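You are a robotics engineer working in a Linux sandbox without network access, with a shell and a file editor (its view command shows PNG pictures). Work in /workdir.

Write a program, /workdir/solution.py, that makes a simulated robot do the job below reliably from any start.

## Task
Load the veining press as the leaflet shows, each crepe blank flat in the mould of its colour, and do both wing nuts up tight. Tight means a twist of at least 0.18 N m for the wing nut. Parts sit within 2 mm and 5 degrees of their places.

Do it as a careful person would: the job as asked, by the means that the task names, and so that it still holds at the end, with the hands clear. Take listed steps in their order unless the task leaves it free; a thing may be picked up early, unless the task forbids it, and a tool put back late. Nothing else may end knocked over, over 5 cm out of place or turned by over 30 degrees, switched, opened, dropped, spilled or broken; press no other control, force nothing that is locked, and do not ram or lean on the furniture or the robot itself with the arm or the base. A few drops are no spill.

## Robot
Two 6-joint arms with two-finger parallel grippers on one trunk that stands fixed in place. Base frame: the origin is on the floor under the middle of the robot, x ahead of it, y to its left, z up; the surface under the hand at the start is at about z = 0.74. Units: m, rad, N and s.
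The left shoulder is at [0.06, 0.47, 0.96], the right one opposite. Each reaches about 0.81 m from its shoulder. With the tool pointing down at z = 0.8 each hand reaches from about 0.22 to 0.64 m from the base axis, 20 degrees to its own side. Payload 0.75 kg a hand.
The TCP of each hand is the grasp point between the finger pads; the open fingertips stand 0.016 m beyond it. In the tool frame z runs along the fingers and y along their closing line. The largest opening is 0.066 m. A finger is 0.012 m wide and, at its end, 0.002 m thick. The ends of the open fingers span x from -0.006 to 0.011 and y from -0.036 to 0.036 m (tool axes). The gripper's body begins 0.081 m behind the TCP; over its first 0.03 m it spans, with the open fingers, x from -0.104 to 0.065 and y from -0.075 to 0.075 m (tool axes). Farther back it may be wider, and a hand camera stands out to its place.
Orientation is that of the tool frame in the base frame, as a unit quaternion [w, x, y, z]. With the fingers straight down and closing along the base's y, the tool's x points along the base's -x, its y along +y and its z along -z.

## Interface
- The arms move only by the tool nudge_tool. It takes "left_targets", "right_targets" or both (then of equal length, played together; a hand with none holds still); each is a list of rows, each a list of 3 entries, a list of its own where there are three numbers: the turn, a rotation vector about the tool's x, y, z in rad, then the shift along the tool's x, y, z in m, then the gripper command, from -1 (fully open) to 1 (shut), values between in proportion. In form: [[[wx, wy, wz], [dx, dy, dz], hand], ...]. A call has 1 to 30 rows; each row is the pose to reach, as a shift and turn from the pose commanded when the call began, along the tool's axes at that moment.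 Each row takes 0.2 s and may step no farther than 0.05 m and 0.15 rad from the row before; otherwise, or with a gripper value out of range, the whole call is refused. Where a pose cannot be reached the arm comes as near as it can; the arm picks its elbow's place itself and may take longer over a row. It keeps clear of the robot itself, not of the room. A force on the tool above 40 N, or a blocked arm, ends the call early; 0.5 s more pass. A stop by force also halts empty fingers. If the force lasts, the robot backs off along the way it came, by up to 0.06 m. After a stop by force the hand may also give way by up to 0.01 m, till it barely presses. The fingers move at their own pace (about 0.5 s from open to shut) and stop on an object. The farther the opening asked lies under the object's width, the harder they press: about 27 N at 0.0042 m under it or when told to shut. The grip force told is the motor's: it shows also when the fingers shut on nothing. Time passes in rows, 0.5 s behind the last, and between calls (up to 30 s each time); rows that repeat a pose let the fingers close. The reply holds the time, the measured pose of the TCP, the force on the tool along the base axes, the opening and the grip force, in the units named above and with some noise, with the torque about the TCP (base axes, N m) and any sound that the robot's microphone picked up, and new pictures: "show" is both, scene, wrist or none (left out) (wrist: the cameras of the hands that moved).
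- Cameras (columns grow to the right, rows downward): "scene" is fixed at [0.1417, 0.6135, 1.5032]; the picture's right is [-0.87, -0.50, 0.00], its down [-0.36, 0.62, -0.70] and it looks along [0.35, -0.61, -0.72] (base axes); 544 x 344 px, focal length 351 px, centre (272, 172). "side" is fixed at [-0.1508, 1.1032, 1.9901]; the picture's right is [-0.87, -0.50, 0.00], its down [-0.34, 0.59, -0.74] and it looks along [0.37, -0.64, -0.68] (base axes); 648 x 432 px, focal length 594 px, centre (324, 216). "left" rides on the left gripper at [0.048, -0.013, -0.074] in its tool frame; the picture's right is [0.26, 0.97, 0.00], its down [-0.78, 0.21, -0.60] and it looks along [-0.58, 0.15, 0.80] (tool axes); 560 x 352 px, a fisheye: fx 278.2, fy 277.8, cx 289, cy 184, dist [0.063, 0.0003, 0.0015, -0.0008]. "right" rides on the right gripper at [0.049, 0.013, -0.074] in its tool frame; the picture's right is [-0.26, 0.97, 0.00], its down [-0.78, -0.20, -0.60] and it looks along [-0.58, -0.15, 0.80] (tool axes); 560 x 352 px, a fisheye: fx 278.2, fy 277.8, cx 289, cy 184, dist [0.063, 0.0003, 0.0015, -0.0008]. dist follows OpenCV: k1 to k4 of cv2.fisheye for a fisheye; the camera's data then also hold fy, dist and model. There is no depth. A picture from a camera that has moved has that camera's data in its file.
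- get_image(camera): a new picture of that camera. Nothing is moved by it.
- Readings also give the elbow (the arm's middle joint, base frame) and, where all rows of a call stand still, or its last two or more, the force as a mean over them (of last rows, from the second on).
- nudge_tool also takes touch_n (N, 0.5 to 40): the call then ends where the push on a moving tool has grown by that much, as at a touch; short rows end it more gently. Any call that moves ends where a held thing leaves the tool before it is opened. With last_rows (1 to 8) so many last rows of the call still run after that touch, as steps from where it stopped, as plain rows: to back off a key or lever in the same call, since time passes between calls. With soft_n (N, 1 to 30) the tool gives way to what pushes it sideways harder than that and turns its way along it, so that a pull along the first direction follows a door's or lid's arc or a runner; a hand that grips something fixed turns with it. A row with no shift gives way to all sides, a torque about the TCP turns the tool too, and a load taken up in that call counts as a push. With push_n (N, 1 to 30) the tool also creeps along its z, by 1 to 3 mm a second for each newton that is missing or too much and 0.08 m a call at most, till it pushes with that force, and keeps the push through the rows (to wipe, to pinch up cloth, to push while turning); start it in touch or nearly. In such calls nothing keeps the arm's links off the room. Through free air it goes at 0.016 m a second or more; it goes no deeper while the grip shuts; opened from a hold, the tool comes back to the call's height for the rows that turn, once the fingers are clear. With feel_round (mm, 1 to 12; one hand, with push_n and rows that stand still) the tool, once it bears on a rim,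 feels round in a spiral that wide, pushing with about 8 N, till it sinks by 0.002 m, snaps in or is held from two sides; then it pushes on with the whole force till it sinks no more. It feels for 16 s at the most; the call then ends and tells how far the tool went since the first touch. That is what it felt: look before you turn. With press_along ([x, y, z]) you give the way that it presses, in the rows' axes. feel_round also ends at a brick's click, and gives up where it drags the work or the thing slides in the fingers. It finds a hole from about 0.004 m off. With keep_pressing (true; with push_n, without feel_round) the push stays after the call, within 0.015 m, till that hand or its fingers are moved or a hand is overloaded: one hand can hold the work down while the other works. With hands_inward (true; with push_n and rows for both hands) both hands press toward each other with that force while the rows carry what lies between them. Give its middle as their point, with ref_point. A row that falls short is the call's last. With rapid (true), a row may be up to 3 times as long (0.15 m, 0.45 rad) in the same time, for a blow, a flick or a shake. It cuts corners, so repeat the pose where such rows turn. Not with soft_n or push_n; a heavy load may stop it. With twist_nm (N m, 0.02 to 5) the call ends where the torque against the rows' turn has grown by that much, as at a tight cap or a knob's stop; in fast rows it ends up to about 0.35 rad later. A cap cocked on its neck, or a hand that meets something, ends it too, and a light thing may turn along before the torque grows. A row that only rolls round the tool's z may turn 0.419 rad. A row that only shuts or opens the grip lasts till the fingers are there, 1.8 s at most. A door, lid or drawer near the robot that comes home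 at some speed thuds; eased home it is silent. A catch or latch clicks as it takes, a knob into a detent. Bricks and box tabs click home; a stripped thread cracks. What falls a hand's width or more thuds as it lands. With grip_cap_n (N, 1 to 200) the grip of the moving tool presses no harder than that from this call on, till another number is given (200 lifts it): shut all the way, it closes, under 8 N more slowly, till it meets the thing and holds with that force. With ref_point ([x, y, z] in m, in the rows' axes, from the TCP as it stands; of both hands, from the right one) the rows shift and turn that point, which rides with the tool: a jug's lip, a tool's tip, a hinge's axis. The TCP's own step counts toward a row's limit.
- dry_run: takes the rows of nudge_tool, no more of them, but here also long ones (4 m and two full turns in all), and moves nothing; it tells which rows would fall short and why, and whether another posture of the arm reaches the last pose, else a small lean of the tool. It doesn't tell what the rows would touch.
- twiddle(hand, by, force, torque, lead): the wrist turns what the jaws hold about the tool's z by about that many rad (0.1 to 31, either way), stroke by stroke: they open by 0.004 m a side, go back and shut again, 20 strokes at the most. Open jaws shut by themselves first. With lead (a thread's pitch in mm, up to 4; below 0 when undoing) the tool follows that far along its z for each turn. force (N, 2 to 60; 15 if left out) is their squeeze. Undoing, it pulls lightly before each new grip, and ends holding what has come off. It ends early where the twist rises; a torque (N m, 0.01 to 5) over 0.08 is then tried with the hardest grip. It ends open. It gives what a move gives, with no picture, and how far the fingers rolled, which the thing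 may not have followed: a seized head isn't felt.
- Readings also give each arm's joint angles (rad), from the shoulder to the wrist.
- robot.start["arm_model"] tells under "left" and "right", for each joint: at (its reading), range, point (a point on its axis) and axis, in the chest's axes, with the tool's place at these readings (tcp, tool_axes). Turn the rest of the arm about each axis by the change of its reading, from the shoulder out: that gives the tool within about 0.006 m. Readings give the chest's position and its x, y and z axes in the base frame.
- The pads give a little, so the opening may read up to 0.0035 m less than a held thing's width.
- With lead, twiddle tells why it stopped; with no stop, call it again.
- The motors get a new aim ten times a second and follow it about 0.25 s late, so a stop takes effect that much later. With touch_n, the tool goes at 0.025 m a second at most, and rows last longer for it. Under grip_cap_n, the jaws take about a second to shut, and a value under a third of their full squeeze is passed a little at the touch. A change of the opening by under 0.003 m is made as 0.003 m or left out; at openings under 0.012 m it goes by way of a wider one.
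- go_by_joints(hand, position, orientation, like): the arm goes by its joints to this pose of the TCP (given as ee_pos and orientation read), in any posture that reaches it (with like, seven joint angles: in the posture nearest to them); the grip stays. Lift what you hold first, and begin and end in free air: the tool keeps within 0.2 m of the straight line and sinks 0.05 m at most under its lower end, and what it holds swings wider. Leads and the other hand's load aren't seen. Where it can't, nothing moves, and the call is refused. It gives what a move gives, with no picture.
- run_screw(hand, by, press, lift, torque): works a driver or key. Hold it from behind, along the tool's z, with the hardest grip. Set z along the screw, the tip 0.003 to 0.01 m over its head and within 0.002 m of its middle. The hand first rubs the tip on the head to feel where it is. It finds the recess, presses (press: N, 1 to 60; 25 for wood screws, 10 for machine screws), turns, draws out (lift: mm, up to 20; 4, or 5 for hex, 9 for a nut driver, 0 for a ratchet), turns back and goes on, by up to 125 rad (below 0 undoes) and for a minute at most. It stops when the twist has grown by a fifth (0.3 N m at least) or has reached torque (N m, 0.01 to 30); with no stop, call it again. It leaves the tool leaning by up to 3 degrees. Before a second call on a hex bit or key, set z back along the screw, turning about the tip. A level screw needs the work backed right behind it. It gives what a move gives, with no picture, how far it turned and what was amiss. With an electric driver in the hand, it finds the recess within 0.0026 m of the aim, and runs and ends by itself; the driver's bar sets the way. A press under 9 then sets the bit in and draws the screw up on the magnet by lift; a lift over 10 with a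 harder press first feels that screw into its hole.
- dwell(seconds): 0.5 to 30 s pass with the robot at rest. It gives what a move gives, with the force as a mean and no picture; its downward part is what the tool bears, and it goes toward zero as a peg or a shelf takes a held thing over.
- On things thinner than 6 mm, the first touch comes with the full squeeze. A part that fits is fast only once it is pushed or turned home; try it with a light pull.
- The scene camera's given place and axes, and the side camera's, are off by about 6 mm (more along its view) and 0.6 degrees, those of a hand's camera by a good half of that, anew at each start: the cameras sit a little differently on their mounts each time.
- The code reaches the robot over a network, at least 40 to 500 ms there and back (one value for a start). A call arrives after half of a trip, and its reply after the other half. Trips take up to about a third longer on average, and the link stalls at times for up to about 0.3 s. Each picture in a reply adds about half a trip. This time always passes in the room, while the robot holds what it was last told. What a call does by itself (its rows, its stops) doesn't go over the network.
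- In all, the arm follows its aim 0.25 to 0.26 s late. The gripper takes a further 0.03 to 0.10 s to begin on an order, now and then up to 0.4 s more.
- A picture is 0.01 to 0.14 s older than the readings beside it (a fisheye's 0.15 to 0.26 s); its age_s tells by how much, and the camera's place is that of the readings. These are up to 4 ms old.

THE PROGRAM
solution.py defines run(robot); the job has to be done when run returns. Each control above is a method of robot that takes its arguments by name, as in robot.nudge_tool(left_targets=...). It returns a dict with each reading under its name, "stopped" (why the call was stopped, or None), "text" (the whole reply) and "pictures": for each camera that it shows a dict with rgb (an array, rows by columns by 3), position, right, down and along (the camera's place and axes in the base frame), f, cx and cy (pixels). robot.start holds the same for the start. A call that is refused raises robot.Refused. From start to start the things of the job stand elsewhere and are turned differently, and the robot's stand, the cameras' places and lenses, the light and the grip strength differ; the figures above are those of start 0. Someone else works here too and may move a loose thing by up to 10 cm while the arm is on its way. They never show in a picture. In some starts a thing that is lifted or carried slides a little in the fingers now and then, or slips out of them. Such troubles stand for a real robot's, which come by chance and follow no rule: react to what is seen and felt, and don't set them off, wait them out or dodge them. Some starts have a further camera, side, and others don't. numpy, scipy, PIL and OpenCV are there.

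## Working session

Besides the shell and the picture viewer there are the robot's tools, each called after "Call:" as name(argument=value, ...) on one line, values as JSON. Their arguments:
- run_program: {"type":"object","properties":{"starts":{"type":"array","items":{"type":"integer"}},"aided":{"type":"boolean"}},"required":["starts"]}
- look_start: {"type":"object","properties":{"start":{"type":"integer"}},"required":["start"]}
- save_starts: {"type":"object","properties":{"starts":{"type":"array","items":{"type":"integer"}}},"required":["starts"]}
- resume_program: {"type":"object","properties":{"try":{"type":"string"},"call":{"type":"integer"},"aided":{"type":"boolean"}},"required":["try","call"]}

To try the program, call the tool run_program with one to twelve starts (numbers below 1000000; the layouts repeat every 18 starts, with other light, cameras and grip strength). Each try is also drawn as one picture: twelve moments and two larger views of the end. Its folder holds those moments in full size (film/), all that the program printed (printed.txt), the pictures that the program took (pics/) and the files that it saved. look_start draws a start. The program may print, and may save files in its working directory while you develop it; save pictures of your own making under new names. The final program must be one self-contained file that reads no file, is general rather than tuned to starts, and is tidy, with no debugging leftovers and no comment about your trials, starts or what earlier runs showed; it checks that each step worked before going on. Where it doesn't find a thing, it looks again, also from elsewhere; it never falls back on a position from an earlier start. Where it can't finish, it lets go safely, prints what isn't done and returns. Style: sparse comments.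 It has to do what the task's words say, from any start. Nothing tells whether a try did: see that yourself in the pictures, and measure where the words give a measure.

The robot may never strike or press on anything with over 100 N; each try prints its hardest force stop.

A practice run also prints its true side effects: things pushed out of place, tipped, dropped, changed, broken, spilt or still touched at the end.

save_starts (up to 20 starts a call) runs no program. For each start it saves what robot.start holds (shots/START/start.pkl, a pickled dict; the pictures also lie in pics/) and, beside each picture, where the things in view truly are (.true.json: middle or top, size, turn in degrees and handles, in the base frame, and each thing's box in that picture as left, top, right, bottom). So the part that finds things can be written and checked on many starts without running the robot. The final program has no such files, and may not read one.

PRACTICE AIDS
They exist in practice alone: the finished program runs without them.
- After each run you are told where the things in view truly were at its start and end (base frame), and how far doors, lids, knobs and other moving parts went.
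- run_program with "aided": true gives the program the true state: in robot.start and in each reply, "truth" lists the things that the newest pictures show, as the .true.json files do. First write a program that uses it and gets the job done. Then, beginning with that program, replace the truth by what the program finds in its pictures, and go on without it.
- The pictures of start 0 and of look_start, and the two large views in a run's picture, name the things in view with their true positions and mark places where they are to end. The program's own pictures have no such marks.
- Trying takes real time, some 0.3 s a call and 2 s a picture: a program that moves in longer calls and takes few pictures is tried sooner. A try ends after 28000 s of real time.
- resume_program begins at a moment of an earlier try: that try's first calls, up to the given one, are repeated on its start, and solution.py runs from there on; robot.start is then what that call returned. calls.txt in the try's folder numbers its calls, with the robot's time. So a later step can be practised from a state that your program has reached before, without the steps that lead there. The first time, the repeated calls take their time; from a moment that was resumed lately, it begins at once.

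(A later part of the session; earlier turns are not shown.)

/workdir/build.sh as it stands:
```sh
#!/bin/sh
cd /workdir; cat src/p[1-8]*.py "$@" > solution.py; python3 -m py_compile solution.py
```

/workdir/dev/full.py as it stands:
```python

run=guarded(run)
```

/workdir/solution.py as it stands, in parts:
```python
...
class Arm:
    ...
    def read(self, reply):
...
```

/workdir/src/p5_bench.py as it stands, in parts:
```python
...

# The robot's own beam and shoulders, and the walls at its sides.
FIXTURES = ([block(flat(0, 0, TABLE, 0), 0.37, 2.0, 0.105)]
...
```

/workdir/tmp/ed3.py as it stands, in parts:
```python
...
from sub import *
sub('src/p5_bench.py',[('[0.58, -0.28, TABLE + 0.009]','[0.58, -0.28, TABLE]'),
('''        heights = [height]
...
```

```bash
cd /workdir; cat src/p7_nuts.py src/p8_job.py
```

```text
# ---------------------------------------------------------------- standing the nuts up and doing them up

# Pairs of points by which a nut can be pinched: across its hub, and the hub's two faces.
HUB, ENDS = np.array([[[0, -HUB_RADIUS, 0.007], [0, HUB_RADIUS, 0.007]], [[0, 0, 0], [0, 0, HUB_HEIGHT]]])
HUB_SEATS = [grasp_seat(yaw, 0, 0, (0, 0, 0.003)) for yaw in (0, np.pi)]
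PITCHES = np.arange(-0.7, 0.95, 0.1)
NUT_GAP, TURNING_GAP, MOST_LEAN = 0.027, 0.052, 1.1
THREAD_PITCH, WASHER, STROKE_END = 0.00125, 0.003, 2.7
TIGHT, TIGHT_ENOUGH = 0.35, 0.25


def nut_grips(pose):
    """Grips for moving a nut as it lies, each with its risk."""
    floor, wings = apply(pose, NUT.hull)[:, 2].min(), pose[:3, 0]
    errors = (0, 0.15, -0.15, 0.3, -0.3, 0.45, -0.45)
    for (pair, depth), side in itertools.product(((HUB, 0.004), (ENDS, 0)), (1, -1)):
        start, end = apply(pose, pair)
        line = side * unit(end - start)
        for skew, slant, pitch in itertools.product(errors[:5], errors, PITCHES if abs(line[2]) < 0.72 else []):
            axes = pointing(np.arctan2(-line[0], line[1]) + skew, pitch, np.arcsin(line[2]) + slant)
            tip = (start + end) / 2 + axes @ [0.004 * (wings @ axes[:, 0]) * (wings @ axes[:, 2]), 0, depth]
            tip -= max(floor + abs(axes[2, :2]) @ [0.006, NUT_GAP / 2] - tip[2], 0) / abs(axes[2, 2]) * axes[:, 2]
            shallow = depth - (tip - (start + end) / 2) @ axes[:, 2]
            risk = 3 * abs(skew) + 2 * abs(slant) + 0.5 * abs(pitch) + abs(wings @ axes[:, 2]) + abs(line[2])
            if shallow < 0.005:
                yield risk + 200 * shallow, (inverse(backed(frame(tip, axes), FINGERTIP)) @ pose, NUT_GAP, pair)


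def rough_grips(pose):
    """Grips about a nut's middle from any side, each with its risk. The nut may turn as the fingers shut."""
    hull, middle = apply(pose, NUT.hull), apply(pose, NUT.middle)
    for yaw, pitch in itertools.product(np.arange(32) * np.pi / 16, PITCHES):
        axes = pointing(yaw, pitch)
        width = 2 * abs((hull - middle) @ axes[:, 1]).max()
        tip = middle + (hull[:, 2].min() + 0.006 * abs(axes[2, 0]) - middle[2]) / axes[2, 2] * axes[:, 2]
        yield 40 * width + 0.3 * abs(pitch), (inverse(backed(frame(tip, axes), FINGERTIP)) @ pose, width + 0.008, None)


def squared(seat, pair):
    """A nut's seat once the pads lie flat on it."""
    start, end = apply(seat, pair)
    line, middle = unit(end - start) * np.sign((end - start)[1]), (start + end) / 2
    return shifted(turned(seat, np.cross(line, Y), middle), -middle[1] * Y)


class Fastening(Handling):
    """The wing nuts."""

    idle_torque = 0.1

    def setting_down(self, arm, nut, seat, opening):
        """The tool's pose that stands a held nut on the pressure plate, or leaves it tipped as little as can be."""
        blocks, options = self.blocks(nut), []
        lean = np.arccos(-seat[2, 2])
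        for extra, x, yaw in itertools.product((0, 0.1, 0.2, 0.6, 1.0), (0, 0.012, -0.012), np.arange(32) * np.pi / 16):
            goal = self.press @ flat(x, 0, self.stack, yaw)
            tool, tipped = goal @ inverse(seat), min(max(lean - MOST_LEAN, 0) + extra, lean + 0.2)
            tool = turned(tool, tipped * unit(np.cross(tool[:3, 2], -Z) + 1e-9), goal[:3, 3])
            lowest = min(apply(tool @ seat, NUT.hull)[:, 2].min(), apply(tool, fingertips(arm.opening))[:, 2].min())
            tool = shifted(tool, (goal[2, 3] - lowest) * Z)
            if self.feasible(arm, tool, opening, blocks):
                q, body = arm.joints(tool), apply(tool, [p for p in hand_points(opening) if p[2] < -0.02])
                ease = min(q[4], 0.9) - 0.2 * abs(q[5]) + 50 * min(clearance(body, blocks), 0.02)
                options.append((10 * extra + 20 * abs(x) - ease, tool))
        if not options:
            raise Trouble("a wing nut can't be set down as it is held")
        return cheapest_first(options)[0]

    def put_aside(self, arm):
        """A nut is stood on the pressure plate: only so high up can the hand lean far enough."""
        nut = arm.held[0]
        if nut not in NUTS:
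            return super().put_aside(arm)
        self.locate_top(arm)
        opening = arm.opening + 0.008
        tool = self.setting_down(arm, nut, arm.held[1], opening)
        self.travel(arm, shifted(tool, 0.02 * Z))
        arm.line(shifted(tool, 0.005 * Z))
        arm.settle(shifted(tool, 0.005 * Z), 0.0015, tries=3, height=1)
        arm.line(shifted(tool, -0.002 * Z), 0.003)
        self.loose[nut] = flat(*apply(arm.pose, arm.held[1][:3, 3])[:2], TABLE + self.stack, 0)
        self.release(arm, opening)

    def free_nut(self, nut):
        """Slides the blank board away from a nut that lies against it."""
        self.locate_board()
        middle = apply(inverse(self.board) @ self.loose[nut], NUT.middle)
        beyond = abs(middle[:2]) - [BOARD.length / 2, BOARD.width / 2]
        side = np.argmax(beyond)
        if not 0 < beyond[side] < 0.04:
            raise Trouble("a wing nut can't be reached as it lies")
        self.drag_board(-0.025 * np.sign(middle[side]) * self.board[:3, side])

    def shift_nut(self, arm, nut):
        """Takes a nut as it lies, if need be with the other arm, and puts it on the pressure plate."""
        pose, blocks = self.loose[nut], self.blocks(nut)
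        for taker, grips in itertools.product((arm, self.other(arm)), (nut_grips, rough_grips)):
            options = [(risk + self.random.uniform(0, 0.1), grip) for risk, grip in grips(pose)]
            for seat, opening, pair in cheapest_first(options):
                if self.feasible(taker, pose @ inverse(seat), opening, blocks):
                    pose = pose if taker is arm else like(self.locate(taker, nut), pose, nut)
                    self.pick(taker, nut, pose, seat, opening, 12, 0.012)
                    if pair is not None and taker.opening < np.linalg.norm(pair[1] - pair[0]):
                        taker.held = nut, squared(taker.held[1], pair)
                    return self.put_aside(taker)
        return self.free_nut(nut)

    def stand_nut(self, arm, nut):
        """Gets a nut upright to where it can be taken from straight above. Returns its pose and the grip."""
        for _ in range(6):
            pose = self.locate(arm, nut)
            level = flat(*pose[:3, 3], yaw_of(pose))
            seats = sorted(HUB_SEATS, key=lambda seat: abs(arm.joints(level @ inverse(seat))[5]))
            seat = self.choose_seat(arm, nut, level, seats, NUT_GAP) if tilt_of(pose) < 0.12 else None
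            if seat is not None:
                return level, seat
            self.shift_nut(arm, nut)
        raise Trouble("a wing nut would not stand")

    def start_nut(self, arm, stud):
        """Sets a nut on a stud and gives it its first turn."""
        nut = NUTS[stud]
        self.drag_press()
        self.pick(arm, nut, *self.stand_nut(arm, nut), NUT_GAP, 200)
        places = [flat(*STUDS[stud, :2], self.stack + WASHER, yaw) for yaw in np.arange(0, 2 * np.pi, 0.1)]
        place = min(places, key=lambda place: abs(arm.joints(self.press @ place @ inverse(arm.held[1]))[5] + 2.6))
        self.thread(arm, place, 0.008)
        if arm.held[1][2, 2] > -np.cos(0.12):
            raise Trouble("a wing nut has tipped in the fingers")
        arm.push(7)
        arm.roll(STROKE_END - arm.goal[5], 0.2)
        arm.push(0)
        self.bare.remove(stud)
        self.release(arm, TURNING_GAP)

    def nut_on_stud(self, arm, stud):
        """The pose of the nut on a stud. If there is none, the stud counts as bare again."""
        for attempt in range(3):
            if attempt:
                self.locate_top(arm)
            rough = self.press @ frame(STUDS[stud] + (self.stack + WASHER + 0.003) * Z)
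            pose = upright_nut(self.nut_views(arm, apply(rough, NUT.middle)), rough)
            if pose is not None and -0.006 < pose[2, 3] - rough[2, 3] < 0.012:
                self.press = shifted(self.press, (pose - rough)[:3, 3] * [1, 1, 0])
                return pose
        self.bare.append(stud)
        self.loose[NUTS[stud]] = flat(*rough[:2, 3], TABLE, 0)
        raise Trouble("a wing nut is not on its stud")

    @staticmethod
    def turning_grasp(arm, pose):
        """The grip on an upright nut's hub that leaves the most room to turn clockwise."""
        grasps = [grasp for seat in HUB_SEATS for grasp in [pose @ inverse(seat)] if arm.reaches(grasp, 0.02)]
        if not grasps:
            raise Trouble("a stud is out of reach")
        return min(grasps, key=lambda grasp: arm.joints(grasp)[5])

    def reach_round(self, arm, pose):
        """Lowers the open fingers about a nut on its stud."""
        grasp = self.turning_grasp(arm, pose)
        self.take_turn(arm)
        arm.grip(TURNING_GAP)
        self.travel(arm, shifted(grasp, 0.03 * Z))
        arm.line(shifted(grasp, 0.001 * Z))

    def take_hold(self, arm, pose, force):
        """Centres the open fingers on the nut between them, grips it and presses. Returns its pose."""
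        now = nut_near(self.snap(arm), pose)
        if now is None:
            raise Trouble("a wing nut is not between the fingers")
        grasp = min((now @ inverse(seat) for seat in HUB_SEATS), key=lambda grasp: apart(grasp, arm.pose)[1])
        arm.settle(grasp, 0.0007, tries=4)
        arm.grip(0)
        if abs(arm.opening - 0.015) > 0.003:
            raise Trouble("the fingers missed the hub of a wing nut")
        arm.push(force)
        self.press = shifted(self.press, (now - pose)[:3, 3] * [1, 1, 0])
        return now

    def run_down(self, arm, pose):
        """Turns a nut stroke by stroke. Returns whether it has met resistance."""
        self.reach_round(arm, pose)
        for _ in range(16):
            pose = self.take_hold(arm, pose, 7)
            angle = STROKE_END - arm.goal[5]
            free = arm.roll(angle, 0.2, twist_nm=0.15)
            if free:
                self.idle_torque = (self.idle_torque + np.clip(arm.torque, 0, 0.2)) / 2
            else:
                arm.aim = arm.q.copy()
            arm.push(0)
            arm.grip(TURNING_GAP)
            if not free:
                break
            pose = pose @ flat(0, 0, -THREAD_PITCH * angle / (2 * np.pi), -angle)
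            pose[2, 3] = max(pose[2, 3], TABLE + self.stack + WASHER)
            arm.roll(-np.pi)
        arm.line(shifted(arm.pose, 0.035 * Z))
        arm.resync()
        arm.grip(WIDEST)
        return not free

    def tighten(self, arm, pose):
        """Turns a seated nut on in small steps. Returns whether it is tight."""
        self.reach_round(arm, pose)
        self.take_hold(arm, pose, 13)
        most = 0
        for _ in range(16):
            arm.roll(0.07)
            most = max(most, arm.torque - self.idle_torque)
            if most > TIGHT:
                break
        arm.push(0)
        self.release(arm, TURNING_GAP)
        return most > TIGHT_ENOUGH

    def do_up(self, arm, stud, seated=False):
        for _ in range(6):
            pose = self.nut_on_stud(arm, stud)
            if not seated or pose[2, 3] > TABLE + self.stack + WASHER + 0.0025:
                seated = self.run_down(arm, pose)
            elif self.tighten(arm, pose):
                return
            else:
                seated = False
        raise Trouble("a wing nut would not go tight")

# ---------------------------------------------------------------- the job

DROP_DRIFT = 0.0009  # a blank lands this much ahead of where the hand camera sees it


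def plate_seats():
    options = itertools.product((0, np.pi), np.arange(-0.3, 0.31, 0.1), np.arange(-0.36, 0.37, 0.03),
                                (0, 0.015, -0.015), (-1, 0, 0.7))
    return cheapest_first((abs(pitch + 0.05) + 4 * abs(slope) + 12 * abs(shift) + depth,
                           grasp_seat(yaw, pitch, slope, (shift, 0, depth * 0.003)))
                          for yaw, pitch, slope, shift, depth in options)


def blank_seats():
    def seat(yaw, skew, pitch, depth):
        ahead = 0.005 * np.sin(pitch) + 0.008 * abs(skew) * np.sign(pitch)
        return grasp_seat(yaw + skew, pitch, 0, ahead * heading(yaw + skew) + depth * Z)

    options = itertools.product((0, np.pi), np.arange(-0.5, 0.51, 0.1), np.arange(-0.7, 0.71, 0.05), (-0.002, 0.0006))
    return cheapest_first((abs(pitch) + 3 * abs(skew) + 100 * depth, seat(yaw, skew, pitch, depth))
                          for yaw, skew, pitch, depth in options)


def washer_seats():
    return cheapest_first(
        (abs(pitch) + 0.1 * abs(yaw) + depth / 2, grasp_seat(yaw, pitch, 0, (0, 0, depth * 0.0025)))
        for yaw in np.arange(-3, 3.1, 0.25) for pitch in np.arange(-0.7, 0.71, 0.1) for depth in (-1, 0.4))


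def lies_at(shape, pose, place, beside, above, angle):
    off = inverse(place) @ like(pose, place, shape)
    return np.hypot(*off[:2, 3]) < beside and abs(off[2, 3]) < above and np.linalg.norm(rotvec(off)) < angle


class Job(Fastening):
    """The steps of the job."""

    troubled = False

    def survey_right(self):
        """Calibrates the right arm on the blank board and the press."""
        for arm in self.arms:
            arm.resync()
        self.peer(self.right, frame((0.36, -0.28, 1.0), pointing(0)))
        board, = self.calibrate(self.right, [BOARD], BOARD_SIDE)
        self.board = like(board, flat(0, 0, 0, -np.pi / 2), BOARD)
        self.press, = self.calibrate(self.right, [PRESS], MIDDLE, 7)

    def survey_left(self):
        """Calibrates the left arm on the moulds."""
        self.peer(self.left, frame((0.36, 0.28, 1.0), pointing(0)))
        self.loose.update(zip(MOULDS, self.calibrate(self.left, MOULDS, RACK_SIDE)))

    def join_arms(self):
        """Finds the waists' offsets, which only show as a disagreement about the press, and notes the parts."""
        self.locate_top(self.right)
        before, (seen,) = self.press, self.calibrate(self.left, [PRESS], self.press[:3, 3], 7)
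        self.locate_top(self.right)
        if apart(before, self.press)[0] > 0.008:
            raise Trouble("the press has been moved")
        slopes = [arm.sign * np.r_[np.cross(Z, seen[:3, 3] - arm.shoulder)[:2], 0.5] for arm in self.arms]
        miss = np.r_[(self.press - seen)[:2, 3], 0.5 * wrap(yaw_of(self.press) - yaw_of(seen), np.pi)]
        left, right = map(Arm.swivel, self.arms, np.linalg.lstsq(np.transpose(slopes), miss, rcond=None)[0])
        self.press, self.board = right @ self.press, right @ self.board
        self.board_home = self.board
        petal, leaf, cover = (left @ self.loose[mould] for mould in MOULDS)
        self.loose.update(zip(MOULDS, (petal, leaf, cover)))
        self.loose[PRESSURE_PLATE] = blend(petal, like(leaf, petal, LEAF_MOULD), 0.5)
        self.rack = flat(*(petal + cover)[:2, 3] / 2, TABLE, yaw_of(leaf))
        for shape, spot in zip([LEAF_BLANK, PETAL_BLANK, *WASHERS], STANDS):
            self.loose[shape] = self.board @ frame(spot)

    def note_nuts(self):
        """They are in the way of the next steps. One that isn't seen now is looked for again later."""
        for nut in NUTS:
            with contextlib.suppress(NotFound):
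                self.locate(self.right, nut)

    def bring_press(self):
        self.drag_press(0.008)
        for arm in (self.left, self.right):
            self.press, = self.calibrate(arm, [PRESS], self.press[:3, 3], 7)

    def bring_board(self):
        for _ in range(3):
            self.locate_board()
            toward = (self.right.shoulder - apply(self.board, STANDS[0])) * [1, 1, 0]
            if np.linalg.norm(toward) < 0.61:
                return
            self.drag_board(unit(toward) * (np.linalg.norm(toward) - 0.585))

    def return_board(self):
        if self.board_home is None:
            return
        self.locate_board()
        for _ in range(2):
            if apart(self.board, self.board_home)[0] > 0.025:
                self.drag_board(self.board_home[:3, 3] - self.board[:3, 3])

    def fetch(self, arm, shape, seats, opening, force, places):
        """Picks up a thing that an arm has measured, with the other arm if need be.

        Returns the arm, and the one of some places in the press's frame that it can bring the thing to.
        """
        self.drag_press()
        goals = [self.press @ place for place in places]
        for _ in range(8):
            pose = self.laid_flat(self.loose[shape])
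            choices = ((taker, self.choose_seat(taker, shape, pose, seats, opening, aims))
                       for aims in (goals, []) for taker in (arm, self.other(arm)))
            taker, seat = next((choice for choice in choices if choice[1] is not None), (None, None))
            if taker is arm:
                break
            arm = taker or self.shove(arm, shape)
            self.locate(arm, shape)
        else:
            raise Trouble(f"the {shape.name} can't be taken as it lies")
        self.pick(arm, shape, pose, seat, opening, force)
        goal = self.placing(arm, shape, arm.held[1], goals)
        if goal is None:
            raise Trouble(f"the {shape.name} can't be brought to its place as it is held")
        return arm, inverse(self.press) @ goal

    def slip_on(self, arm, shape, seats, opening, places):
        """Puts a plate or a washer over the studs and sees that it lies on the stack."""
        def seated():
            return lies_at(shape, self.locate(arm, shape), self.press @ places[0], 0.008, 0.0025, 0.15)

        if not seated():
            arm, place = self.fetch(arm, shape, seats, opening, 200, places)
            self.thread(arm, place, 0.008 if shape.period else 0.007)
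            arm.line(self.release_pose(shape, arm.held[1], self.press @ place, TABLE + self.stack), 0.006)
            self.loose[shape] = self.press @ place
            self.release(arm, opening)
            if not seated():
                raise Trouble(f"the {shape.name} does not lie on the stack")
        del self.loose[shape]

    def stack_plate(self, shape):
        self.slip_on(self.left, shape, plate_seats(), WIDEST, [flat(0, 0, self.stack, yaw) for yaw in (0, np.pi)])
        self.stack, self.top = self.stack + PLATE, shape

    def put_washer(self, stud):
        places = [flat(*STUDS[stud, :2], self.stack, yaw) for yaw in np.arange(0, 6.2, 0.3)]
        self.slip_on(self.right, WASHERS[stud], washer_seats(), 0.04, places)
        self.washered.append(stud)

    def in_mould(self, arm, shape):
        """A blank's place and its pose there, if any, from the same pictures, and half the mould's play on the studs.

        The place lies between the middle of the mould and that of the press.
        """
        rough = self.press @ frame((0, 0, self.stack - PLATE))
        views = self.views_of(arm, np.vstack([apply(rough, self.top.rims[::5, :3]), self.studs()[1]]), (0.17, 0.25), 3)
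        mould, press = pose_in(self.top, views, rough), self.press_in(views)
        if mould is None:
            self.locate_top(arm)
            raise Trouble(f"the {self.top.name} is not where it was")
        play = 0 * Z if press is None else np.clip((press - mould)[:3, 3] * [0.5, 0.5, 0], -0.0006, 0.0006)
        place = like(shifted(flat(*mould[:3, 3], yaw_of(mould)), play + (PLATE - POCKET) * Z), self.loose[shape], shape)
        return place, pose_in(shape, views, place), play

    def drop_blank(self, arm, shape):
        places = [flat(0, 0, self.stack - POCKET, yaw) for yaw in (0, np.pi)]
        arm, place = self.fetch(arm, shape, blank_seats(), 0.042, 5, places)
        self.locate_top(arm)
        goal = self.press @ place
        goal = shifted(goal, DROP_DRIFT * (goal @ inverse(arm.held[1]))[:3, 0] * [1, 1, 0])
        self.travel(arm, shifted(goal, 0.025 * Z) @ inverse(arm.held[1]))
        for height in (0.006, 0.0):
            self.snap(arm)
            low = shifted(self.release_pose(shape, arm.held[1], goal, TABLE + self.stack), height * Z)
            arm.line(low)
            arm.settle(low, 0.0005 + height / 5, [arm.held[1][:3, 3]], 8, 0.4)
        self.loose[shape] = goal
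        self.release(arm, 0.042)

    def slide_blank(self, arm, shape, pose, place):
        """Moves a blank under two fingertips, one on each side of its wire, and watches it go."""
        def watch(rough):
            seen = pose_near(shape, self.snap(arm), rough)
            if seen is None:
                raise Trouble(f"the {shape.name} is not under the fingers")
            return flat(*seen[:2, 3], rough[2, 3], yaw_of(seen))

        now, place = (flat(*each[:2, 3], place[2, 3], yaw_of(each)) for each in (pose, place))
        touches = [now @ inverse(grasp_seat(yaw, 0, 0, shape.height * Z)) for yaw in (0, np.pi)]
        touch = min(touches, key=lambda touch: abs(arm.joints(touch)[5]))
        arm.grip(SLIDING_GAP)
        self.travel(arm, shifted(touch, 0.07 * Z))
        arm.line(shifted(touch, 0.005 * Z))
        now, motion = watch(now), place @ inverse(now)
        goal = motion @ now
        for _ in range(4):
            arm.settle(shifted(touch, 0.004 * Z), 0.001, tries=3)
            arm.line(shifted(touch, -0.002 * Z), 0.003)
            arm.push(7)
            for _ in range(5):
                now = watch(now)
                if lies_at(shape, now, goal, 0.0003, 1, 0.03):
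                    break
                arm.settle(goal @ inverse(now) @ arm.pose, 0.00025, tries=2)
            arm.push(0)
            arm.line(shifted(arm.pose, 0.005 * Z), 0.003)
            now = watch(now)
            if lies_at(shape, now, goal, 0.00045, 1, 0.04):
                break
        arm.line(self.raised(arm, arm.target, OVER_STUDS))
        arm.grip(WIDEST)

    def lay_blank(self, shape):
        arm, pocket = self.right, self.press @ frame((0, 0, self.stack - POCKET))
        if not lies_at(shape, self.locate(arm, shape), pocket, 0.02, 0.006, 0.5):
            self.drop_blank(arm, shape)
        for attempt in range(6):
            place, pose, play = self.in_mould(arm, shape)
            if pose is None or not lies_at(shape, pose, place, 0.02, 0.006, 0.5):
                break
            beside = 0.0011 + 0.0001 * attempt
            if all(lies_at(shape, pose, shifted(place, off), beside, 0.002, 0.05) for off in (play, -play)):
                del self.loose[shape]
                return
            self.slide_blank(arm, shape, pose, place)
        raise Trouble(f"the {shape.name} does not lie flat in the middle of its mould")

    def put_nut(self, stud):
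        if stud in self.bare:
            self.start_nut(self.right, stud)
        self.do_up(self.right, stud)

    def check_nut(self, stud):
        self.do_up(self.right, stud, True)

    def persist(self, step, *things):
        """Does a step, and again with empty hands whenever it goes wrong. Returns whether it is done."""
        for _ in range(12):
            try:
                if self.troubled:
                    self.clear_hands()
                step(*things)
                self.troubled = False
                return True
            except Exception as trouble:
                print(f"Trouble: {trouble}")
                self.troubled = True
        return False

    def clear_hands(self):
        for arm in self.arms:
            if arm not in self.parked:
                self.recover(arm)

    def withdraw(self):
        self.clear_hands()
        for arm in self.arms:
            self.park(arm)


def run(robot):
    job = Job(robot)
    steps = [("survey of the blank board", job.survey_right),
             ("survey of the moulds", job.survey_left),
             ("survey of the press", job.join_arms),
             ("survey of the wing nuts", job.note_nuts),
             ("press within reach", job.bring_press),
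             ("blanks within reach", job.bring_board),
             ("leaf mould", job.stack_plate, LEAF_MOULD),
             ("leaf blank", job.lay_blank, LEAF_BLANK),
             ("petal mould", job.stack_plate, PETAL_MOULD),
             ("petal blank", job.lay_blank, PETAL_BLANK),
             ("cover mould", job.stack_plate, COVER_MOULD),
             ("pressure plate", job.stack_plate, PRESSURE_PLATE),
             ("first washer", job.put_washer, 0),
             ("second washer", job.put_washer, 1),
             ("first wing nut", job.put_nut, 0),
             ("second wing nut", job.put_nut, 1),
             ("check of the first wing nut", job.check_nut, 0)]
    while steps and job.persist(*steps[0][1:]):
        steps.pop(0)
    for step in (("blank board back in its place", job.return_board), ("hands clear", job.withdraw)):
        if not job.persist(step[1]):
            steps.append(step)
    print("Not done: " + ", ".join(step[0] for step in steps) if steps else "Done.")
```

```bash
cd /workdir; python3 - <<'E'
import re,glob
fs=sorted(glob.glob('src/p[1-8]*.py'))
for i,f in enumerate(fs):
    s=open(f).read().strip('\n')+'\n'
    if i<len(fs)-1: s+='\n\n'
    open(f,'w').write(s)
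s=open('src/p5_bench.py').read()
s=s.replace("# The robot's own beam and shoulders, and the walls at its sides.","# The robot's own stand and shoulders, and the room's sides.")
open('src/p5_bench.py','w').write(s)
E
./build.sh; grep -n -B3 -A2 '^# -----' solution.py | head -90; python3 -m pyflakes solution.py; python3 -m pycodestyle --max-line-length=120 solution.py | head; cat dev/dbg.py dev/setup.py dev/full.py
```

```text
20-    """A thing was not seen anywhere."""
21-
22-
23:# ---------------------------------------------------------------- geometry
24-
25-def turn(vector):
--
115-    return turn(yaw * Z) @ turn(slope * X) @ turn(-pitch * Y) @ np.diag([-1.0, 1, -1])
116-
117-
118:# ---------------------------------------------------------------- arm model
119-
120-UPPER_ARM, FOREARM, HAND, KINK = 0.30585, 0.3, 0.19974, 0.19595
--
375-        self.goal, self.aim = self.q.copy(), aim
376-
377-
378:# ---------------------------------------------------------------- pictures
379-
380-# Redness and yellowness beyond the table's, from log ratios of the channels: lowest and highest of each.
--
499-        return found, across, seen, seen & peak[rows, best] & (top > 0.02)
500-
501-
502:# ---------------------------------------------------------------- shapes
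503-
504-STUD_SPACING, STUD_RADIUS, STUD_TIP, STUD_HEIGHT = 0.132, 0.0039, 0.0031, 0.096
--
592-RACK_PARTS = [(0, 0, 0.2, 0.31, 0.018), (0.03, 0, 0.008, 0.3, 0.026), (-0.03, 0, 0.008, 0.3, 0.026)]
593-
594-
595:# ---------------------------------------------------------------- finding and measuring
596-
597-def least_squares(misses, start, spread, scale, rounds=3, prior=None):
--
803-    return [pose for pose, _ in groups]
804-
805-
806:# ---------------------------------------------------------------- wing nuts
807-
808-HUB_RADIUS, HUB_HEIGHT, BORE_RADIUS, WING_THICKNESS = 0.008, 0.012, 0.004, 0.003
--
1000-    return pose if merit > 0.62 else None
1001-
1002-
1003:# ---------------------------------------------------------------- getting about
1004-
1005-def hand_points(opening):
--
1285-        raise Trouble(f"the {arm.side} camera could not be calibrated")
1286-
1287-
1288:# ---------------------------------------------------------------- handling
1289-
1290-WORK_SPOT = (0.31, -0.025)
--
1628-        arm.grip(WIDEST)
1629-
1630-
1631:# ---------------------------------------------------------------- standing the nuts up and doing them up
1632-
1633-# Pairs of points by which a nut can be pinched: across its hub, and the hub's two faces.
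--
1856-        raise Trouble("a wing nut would not go tight")
1857-
1858-
1859:# ---------------------------------------------------------------- the job
1860-
1861-DROP_DRIFT = 0.0009  # a blank lands this much ahead of where the hand camera sees it
import pickle as _pk, time as _tm, traceback as _tb
np.set_printoptions(precision=2,suppress=True,linewidth=200)
_F=open('dbg.txt','w');STORE=[];VIEWS=[];_T=[0.0];NC=[0]
def D(*a): print('%4.0f #%d'%(_T[0],NC[0]),*a,file=_F,flush=True)
def err(a,b): return np.r_[(a[:3,3]-b[:3,3])*1e3,np.degrees(rotvec(a@inverse(b)))]
def P6(p): return 'None' if p is None else '(%.1f %.1f %.1f yaw %.1f tilt %.1f roll %.0f)'%(*(p[:3,3]*1e3),np.degrees(yaw_of(p)),np.degrees(tilt_of(p)),np.degrees(np.arcsin(p[2,0])))
def extra(o): return [l for l in o['text'].split('\n') if not l.startswith(('left_','right_','time','chest','left joints','right joints'))]
def dump(x=None): _pk.dump(dict(store=STORE,views=VIEWS,x=x),open('log.pkl','wb'))
_read=Arm.read
def _r(self,reply):
    _read(self,reply)
    if reply is not self.robot.start: NC[0]+=1
    _T[0]=reply['time']
    if reply['stopped'] or 'out of reach' in reply['text']: D('  STOP',self.side,reply['stopped'] or extra(reply))
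    for side,p in (reply.get('pictures') or {}).items():
        if side==self.side: VIEWS.append(dict(n=NC[0],side=side,pic=dict(p,rgb=cv2.imencode('.png',np.asarray(p['rgb'],np.uint8))[1]),errors=self.errors.copy(),seat=getattr(self,'seat',None),tones=self.table_tones,opening=self.opening,q=self.q.copy()))
Arm.read=_r
def trace(cls,name,show=lambda r:P6(r) if isinstance(r,np.ndarray) else str(r)[:60]):
    f=getattr(cls,name)
    def g(self,*a,**k):
        d=' '.join(getattr(x,'name',getattr(x,'side','')) for x in a).strip()
        try: r=f(self,*a,**k)
        except Trouble as e: D(name,d,'TROUBLE',e);raise
        D(name,d,'->',show(r));return r
    setattr(cls,name,g)
def guarded(f):
    def run(robot):
        t=_tm.process_time()
        try: f(robot)
        except Exception: D(_tb.format_exc())
        import resource;D('cpu %.0f'%(_tm.process_time()-t),'MB',resource.getrusage(0).ru_maxrss//1024);dump()
    return run
_sw=Arm.swivel
def _sww(self,a): D('swivel',self.side,'%.1f deg'%np.degrees(a));return _sw(self,a)
Arm.swivel=_sww
for n in('measure','find','nut_on_stud','run_down','put_aside','recover','drag'): trace(Job,n)
0 and trace(Job,'choose_seat',lambda s:'None' if s is None else 'pos %s toolz %s tooly %s'%(inverse(s)[:3,3]*1e3,inverse(s)[:3,2],inverse(s)[:3,1]))
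_cal=Bench.calibrate
def _c(self,arm,*a):
    r=_cal(self,arm,*a);D('calibrate',arm.side,[P6(p) for p in r],arm.errors[:6]*1e3,arm.errors[17:20]*1e3);return r
Bench.calibrate=_c
_fit=fit
def fit(shape,pose,views,*a,**k):
    r=_fit(shape,pose,views,*a,**k)
    if VERBOSE[0]: D('   fit',shape.name,len(views),P6(r[0]),'m %.2f s %.2f'%r[1:],'moved',err(r[0],pose))
    return r
VERBOSE=[0]
_cb=calibrate
def calibrate(arm,views,things):
    r=_cb(arm,views,things)
    if r is None: D('   calibrate FAILED')
    return r
def key(s): return s.name+(str(WASHERS.index(s)) if s in WASHERS else str(NUTS.index(s)) if s in NUTS else '')
def save(J,name):
    import copy
    S={k:v for k,v in J.__dict__.items() if k not in('left','right','arms','parked','loose','top','random')}
    S['loose']={key(k):v for k,v in J.loose.items()};S['top']=J.top and J.top.name;S['parked']=[a.side for a in J.parked]
    for a in(J.left,J.right): S[a.side]={k:v for k,v in a.__dict__.items() if k not in('robot','groups','view','reply','held')}
    _pk.dump(S,open(name+'.pkl','wb'));0
def restore(robot,S):
    J=Job.__new__(Job);J.__dict__.update(S);J.random=np.random.default_rng(1);J.washered={True:[0,1],False:[]}[S['washered']] if isinstance(S['washered'],bool) else S['washered']
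    by={key(s):s for s in [*globals().values(),*WASHERS,*NUTS] if isinstance(s,(Shape,Nut))}
    J.loose={by[k]:v for k,v in S['loose'].items() if k in by};J.top=by.get(S['top'])
    for side in('left','right'):
        a=Arm.__new__(Arm);a.__dict__.update(S[side]);a.pinched=a.pressing=0;a.robot=robot;a.groups=[];a.view=a.held=None;a.reply=robot.start;a.read(robot.start);setattr(J,side,a)
    J.arms=J.left,J.right
    J.parked={getattr(J,s) for s in S['parked']}
    for a in J.arms: a.resync()
    J.parked={a for a in J.arms if abs(a.pose[1,3])>0.39 and a.pose[2,3]>0.97}
    return J
_hp=held_pose
def held_pose(shape,view,seat):
    p=_hp(shape,view,seat)
    if p is None: D('   held: LOST');return p
    m=fit(shape,p,[view],IN_HAND,(1.5,))[1];e=err(inverse(view.hand())@p,seat)
    if m<0.6 or abs(e[:3]).max()>0.8 or abs(e).max()>3: D('   held',shape.name,'m %.2f'%m,'moved',e)
    return p
_pick=Handling.pick
def _p(self,arm,shape,pose,seat,*a):
    g=pose@inverse(seat);D('pick',arm.side,shape.name,'at',P6(pose),'toolz',g[:3,2],'tooly',g[:3,1],'seat',seat[:3,3]*1e3)
    _pick(self,arm,shape,pose,seat,*a);D('   picked open %.1f'%(arm.opening*1e3),'vs plan',err(arm.held[1],seat))
Job.pick=_p
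_sd=Job.setting_down
def _s(self,arm,nut,seat,*a):
    t=_sd(self,arm,nut,seat,*a);D('setting_down nut %s toolz %s q %s'%(P6(t@seat),t[:3,2],arm.joints(t)));return t
_psh=Job.plan_shove
def _sh(self,shape):
    r=_psh(self,shape);D('shove',shape.name,r[0].side,'toolz',r[1][:3,2],'by',r[2]*1e3);return r
Job.plan_shove=_sh
Job.setting_down=_s
#,lambda s:'None' if s is None else 'pos %s toolz %s'%(s[:3,3]*1e3,s[:3,2]))
def truth(arm,name):
    return [([round(v,4) for v in t['centre']],t.get('yaw'),t.get('tilt')) for t in arm.reply.get('truth',[]) if name in t['name']]

_persist=Job.persist
def _ps(self,step,*things):
    def st(*a):
        try: step(*a)
        except Trouble as e: D('!! TROUBLE',e);raise
        except Exception: D('!! ERROR',_tb.format_exc());raise
    name=step.__name__+''.join('_'+getattr(t,'name',str(t)).replace(' ','_') for t in things)
    r=_persist(self,st,*things);D('==',name,'OK' if r else 'FAILED');
    if 'truth' in self.right.robot.start and step.__name__=='lay_blank': TT(self,things[0].name[:4],'base')
    if 'truth' in self.right.robot.start and step.__name__=='withdraw': TT(self,'')
    save(self,name);return r
Job.persist=_ps
_im=Job.in_mould
def _i(self,arm,shape):
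    place,pose,play=_im(self,arm,shape);D('in_mould',P6(place),None if pose is None else err(inverse(place)@like(pose,place,shape),np.eye(4)),'play',play*1e3);return place,pose,play
Job.in_mould=_i
_th=Job.take_hold
def _t(self,arm,pose,force):
    r=_th(self,arm,pose,force);D('   hold',err(r,pose)[[0,1,5]],'z %.1f'%(r[2,3]*1e3),'open %.1f q6 %.2f'%(arm.opening*1e3,arm.q[5]),'hand',((arm.pose@HUB_SEATS[0])[:3,3]-r[:3,3])*1e3,'F',arm.reply['right_contact_force'],'idle %.2f'%self.idle_torque);return r
Job.take_hold=_t
TQ=[];_ro=Arm.roll
def _rr(self,a,*b,**k):
    r=_ro(self,a,*b,**k)
    if 0<a<0.1: TQ.append(self.torque)
    return r
Arm.roll=_rr
def TT(J,*names):
    o=J.right.robot.get_image(camera='scene');NC[0]+=1
    D('TRUTH',[(t['name'][:12],[round(v*1e3,1) for v in t['centre']],t.get('yaw'),t.get('tilt')) for t in o.get('truth',[]) if any(n in t['name'] for n in names)])

_ti=Job.tighten
def _tt(self,*a):
    TQ.clear();r=_ti(self,*a);D('tighten',r,TQ,'idle %.2f'%self.idle_torque);return r
Job.tighten=_tt
for _n in('locate_press','locate_top'):
    def _w(f,n):
        def g(self,arm):
            p=self.press;f(self,arm);D(n,arm.side,P6(self.press),'moved',err(self.press,p)[[0,1,5]],'strain %.3f'%self.strain(self.press))
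        return g
    setattr(Job,_n,_w(getattr(Job,_n),_n))

_hv=Job.hover
def _h(self,arm,goal,*a):
    r=_hv(self,arm,goal,*a);D('   hover miss %.2f'%(r*1e3));return r
Job.hover=_h
trace(Job,'slide_blank')
run=guarded(run)
python3.13: No module named pyflakes
python3.13: No module named pycodestyle
```

```bash
cd /workdir; cp solution.py tmp/final_v1.py; ./build.sh dev/dbg.py dev/setup.py dev/full.py; df -h /workdir | tail -1; du -sh runs
```

```text
/dev/vda        252G  7.8G   74G  10% /
6.3G	runs
```

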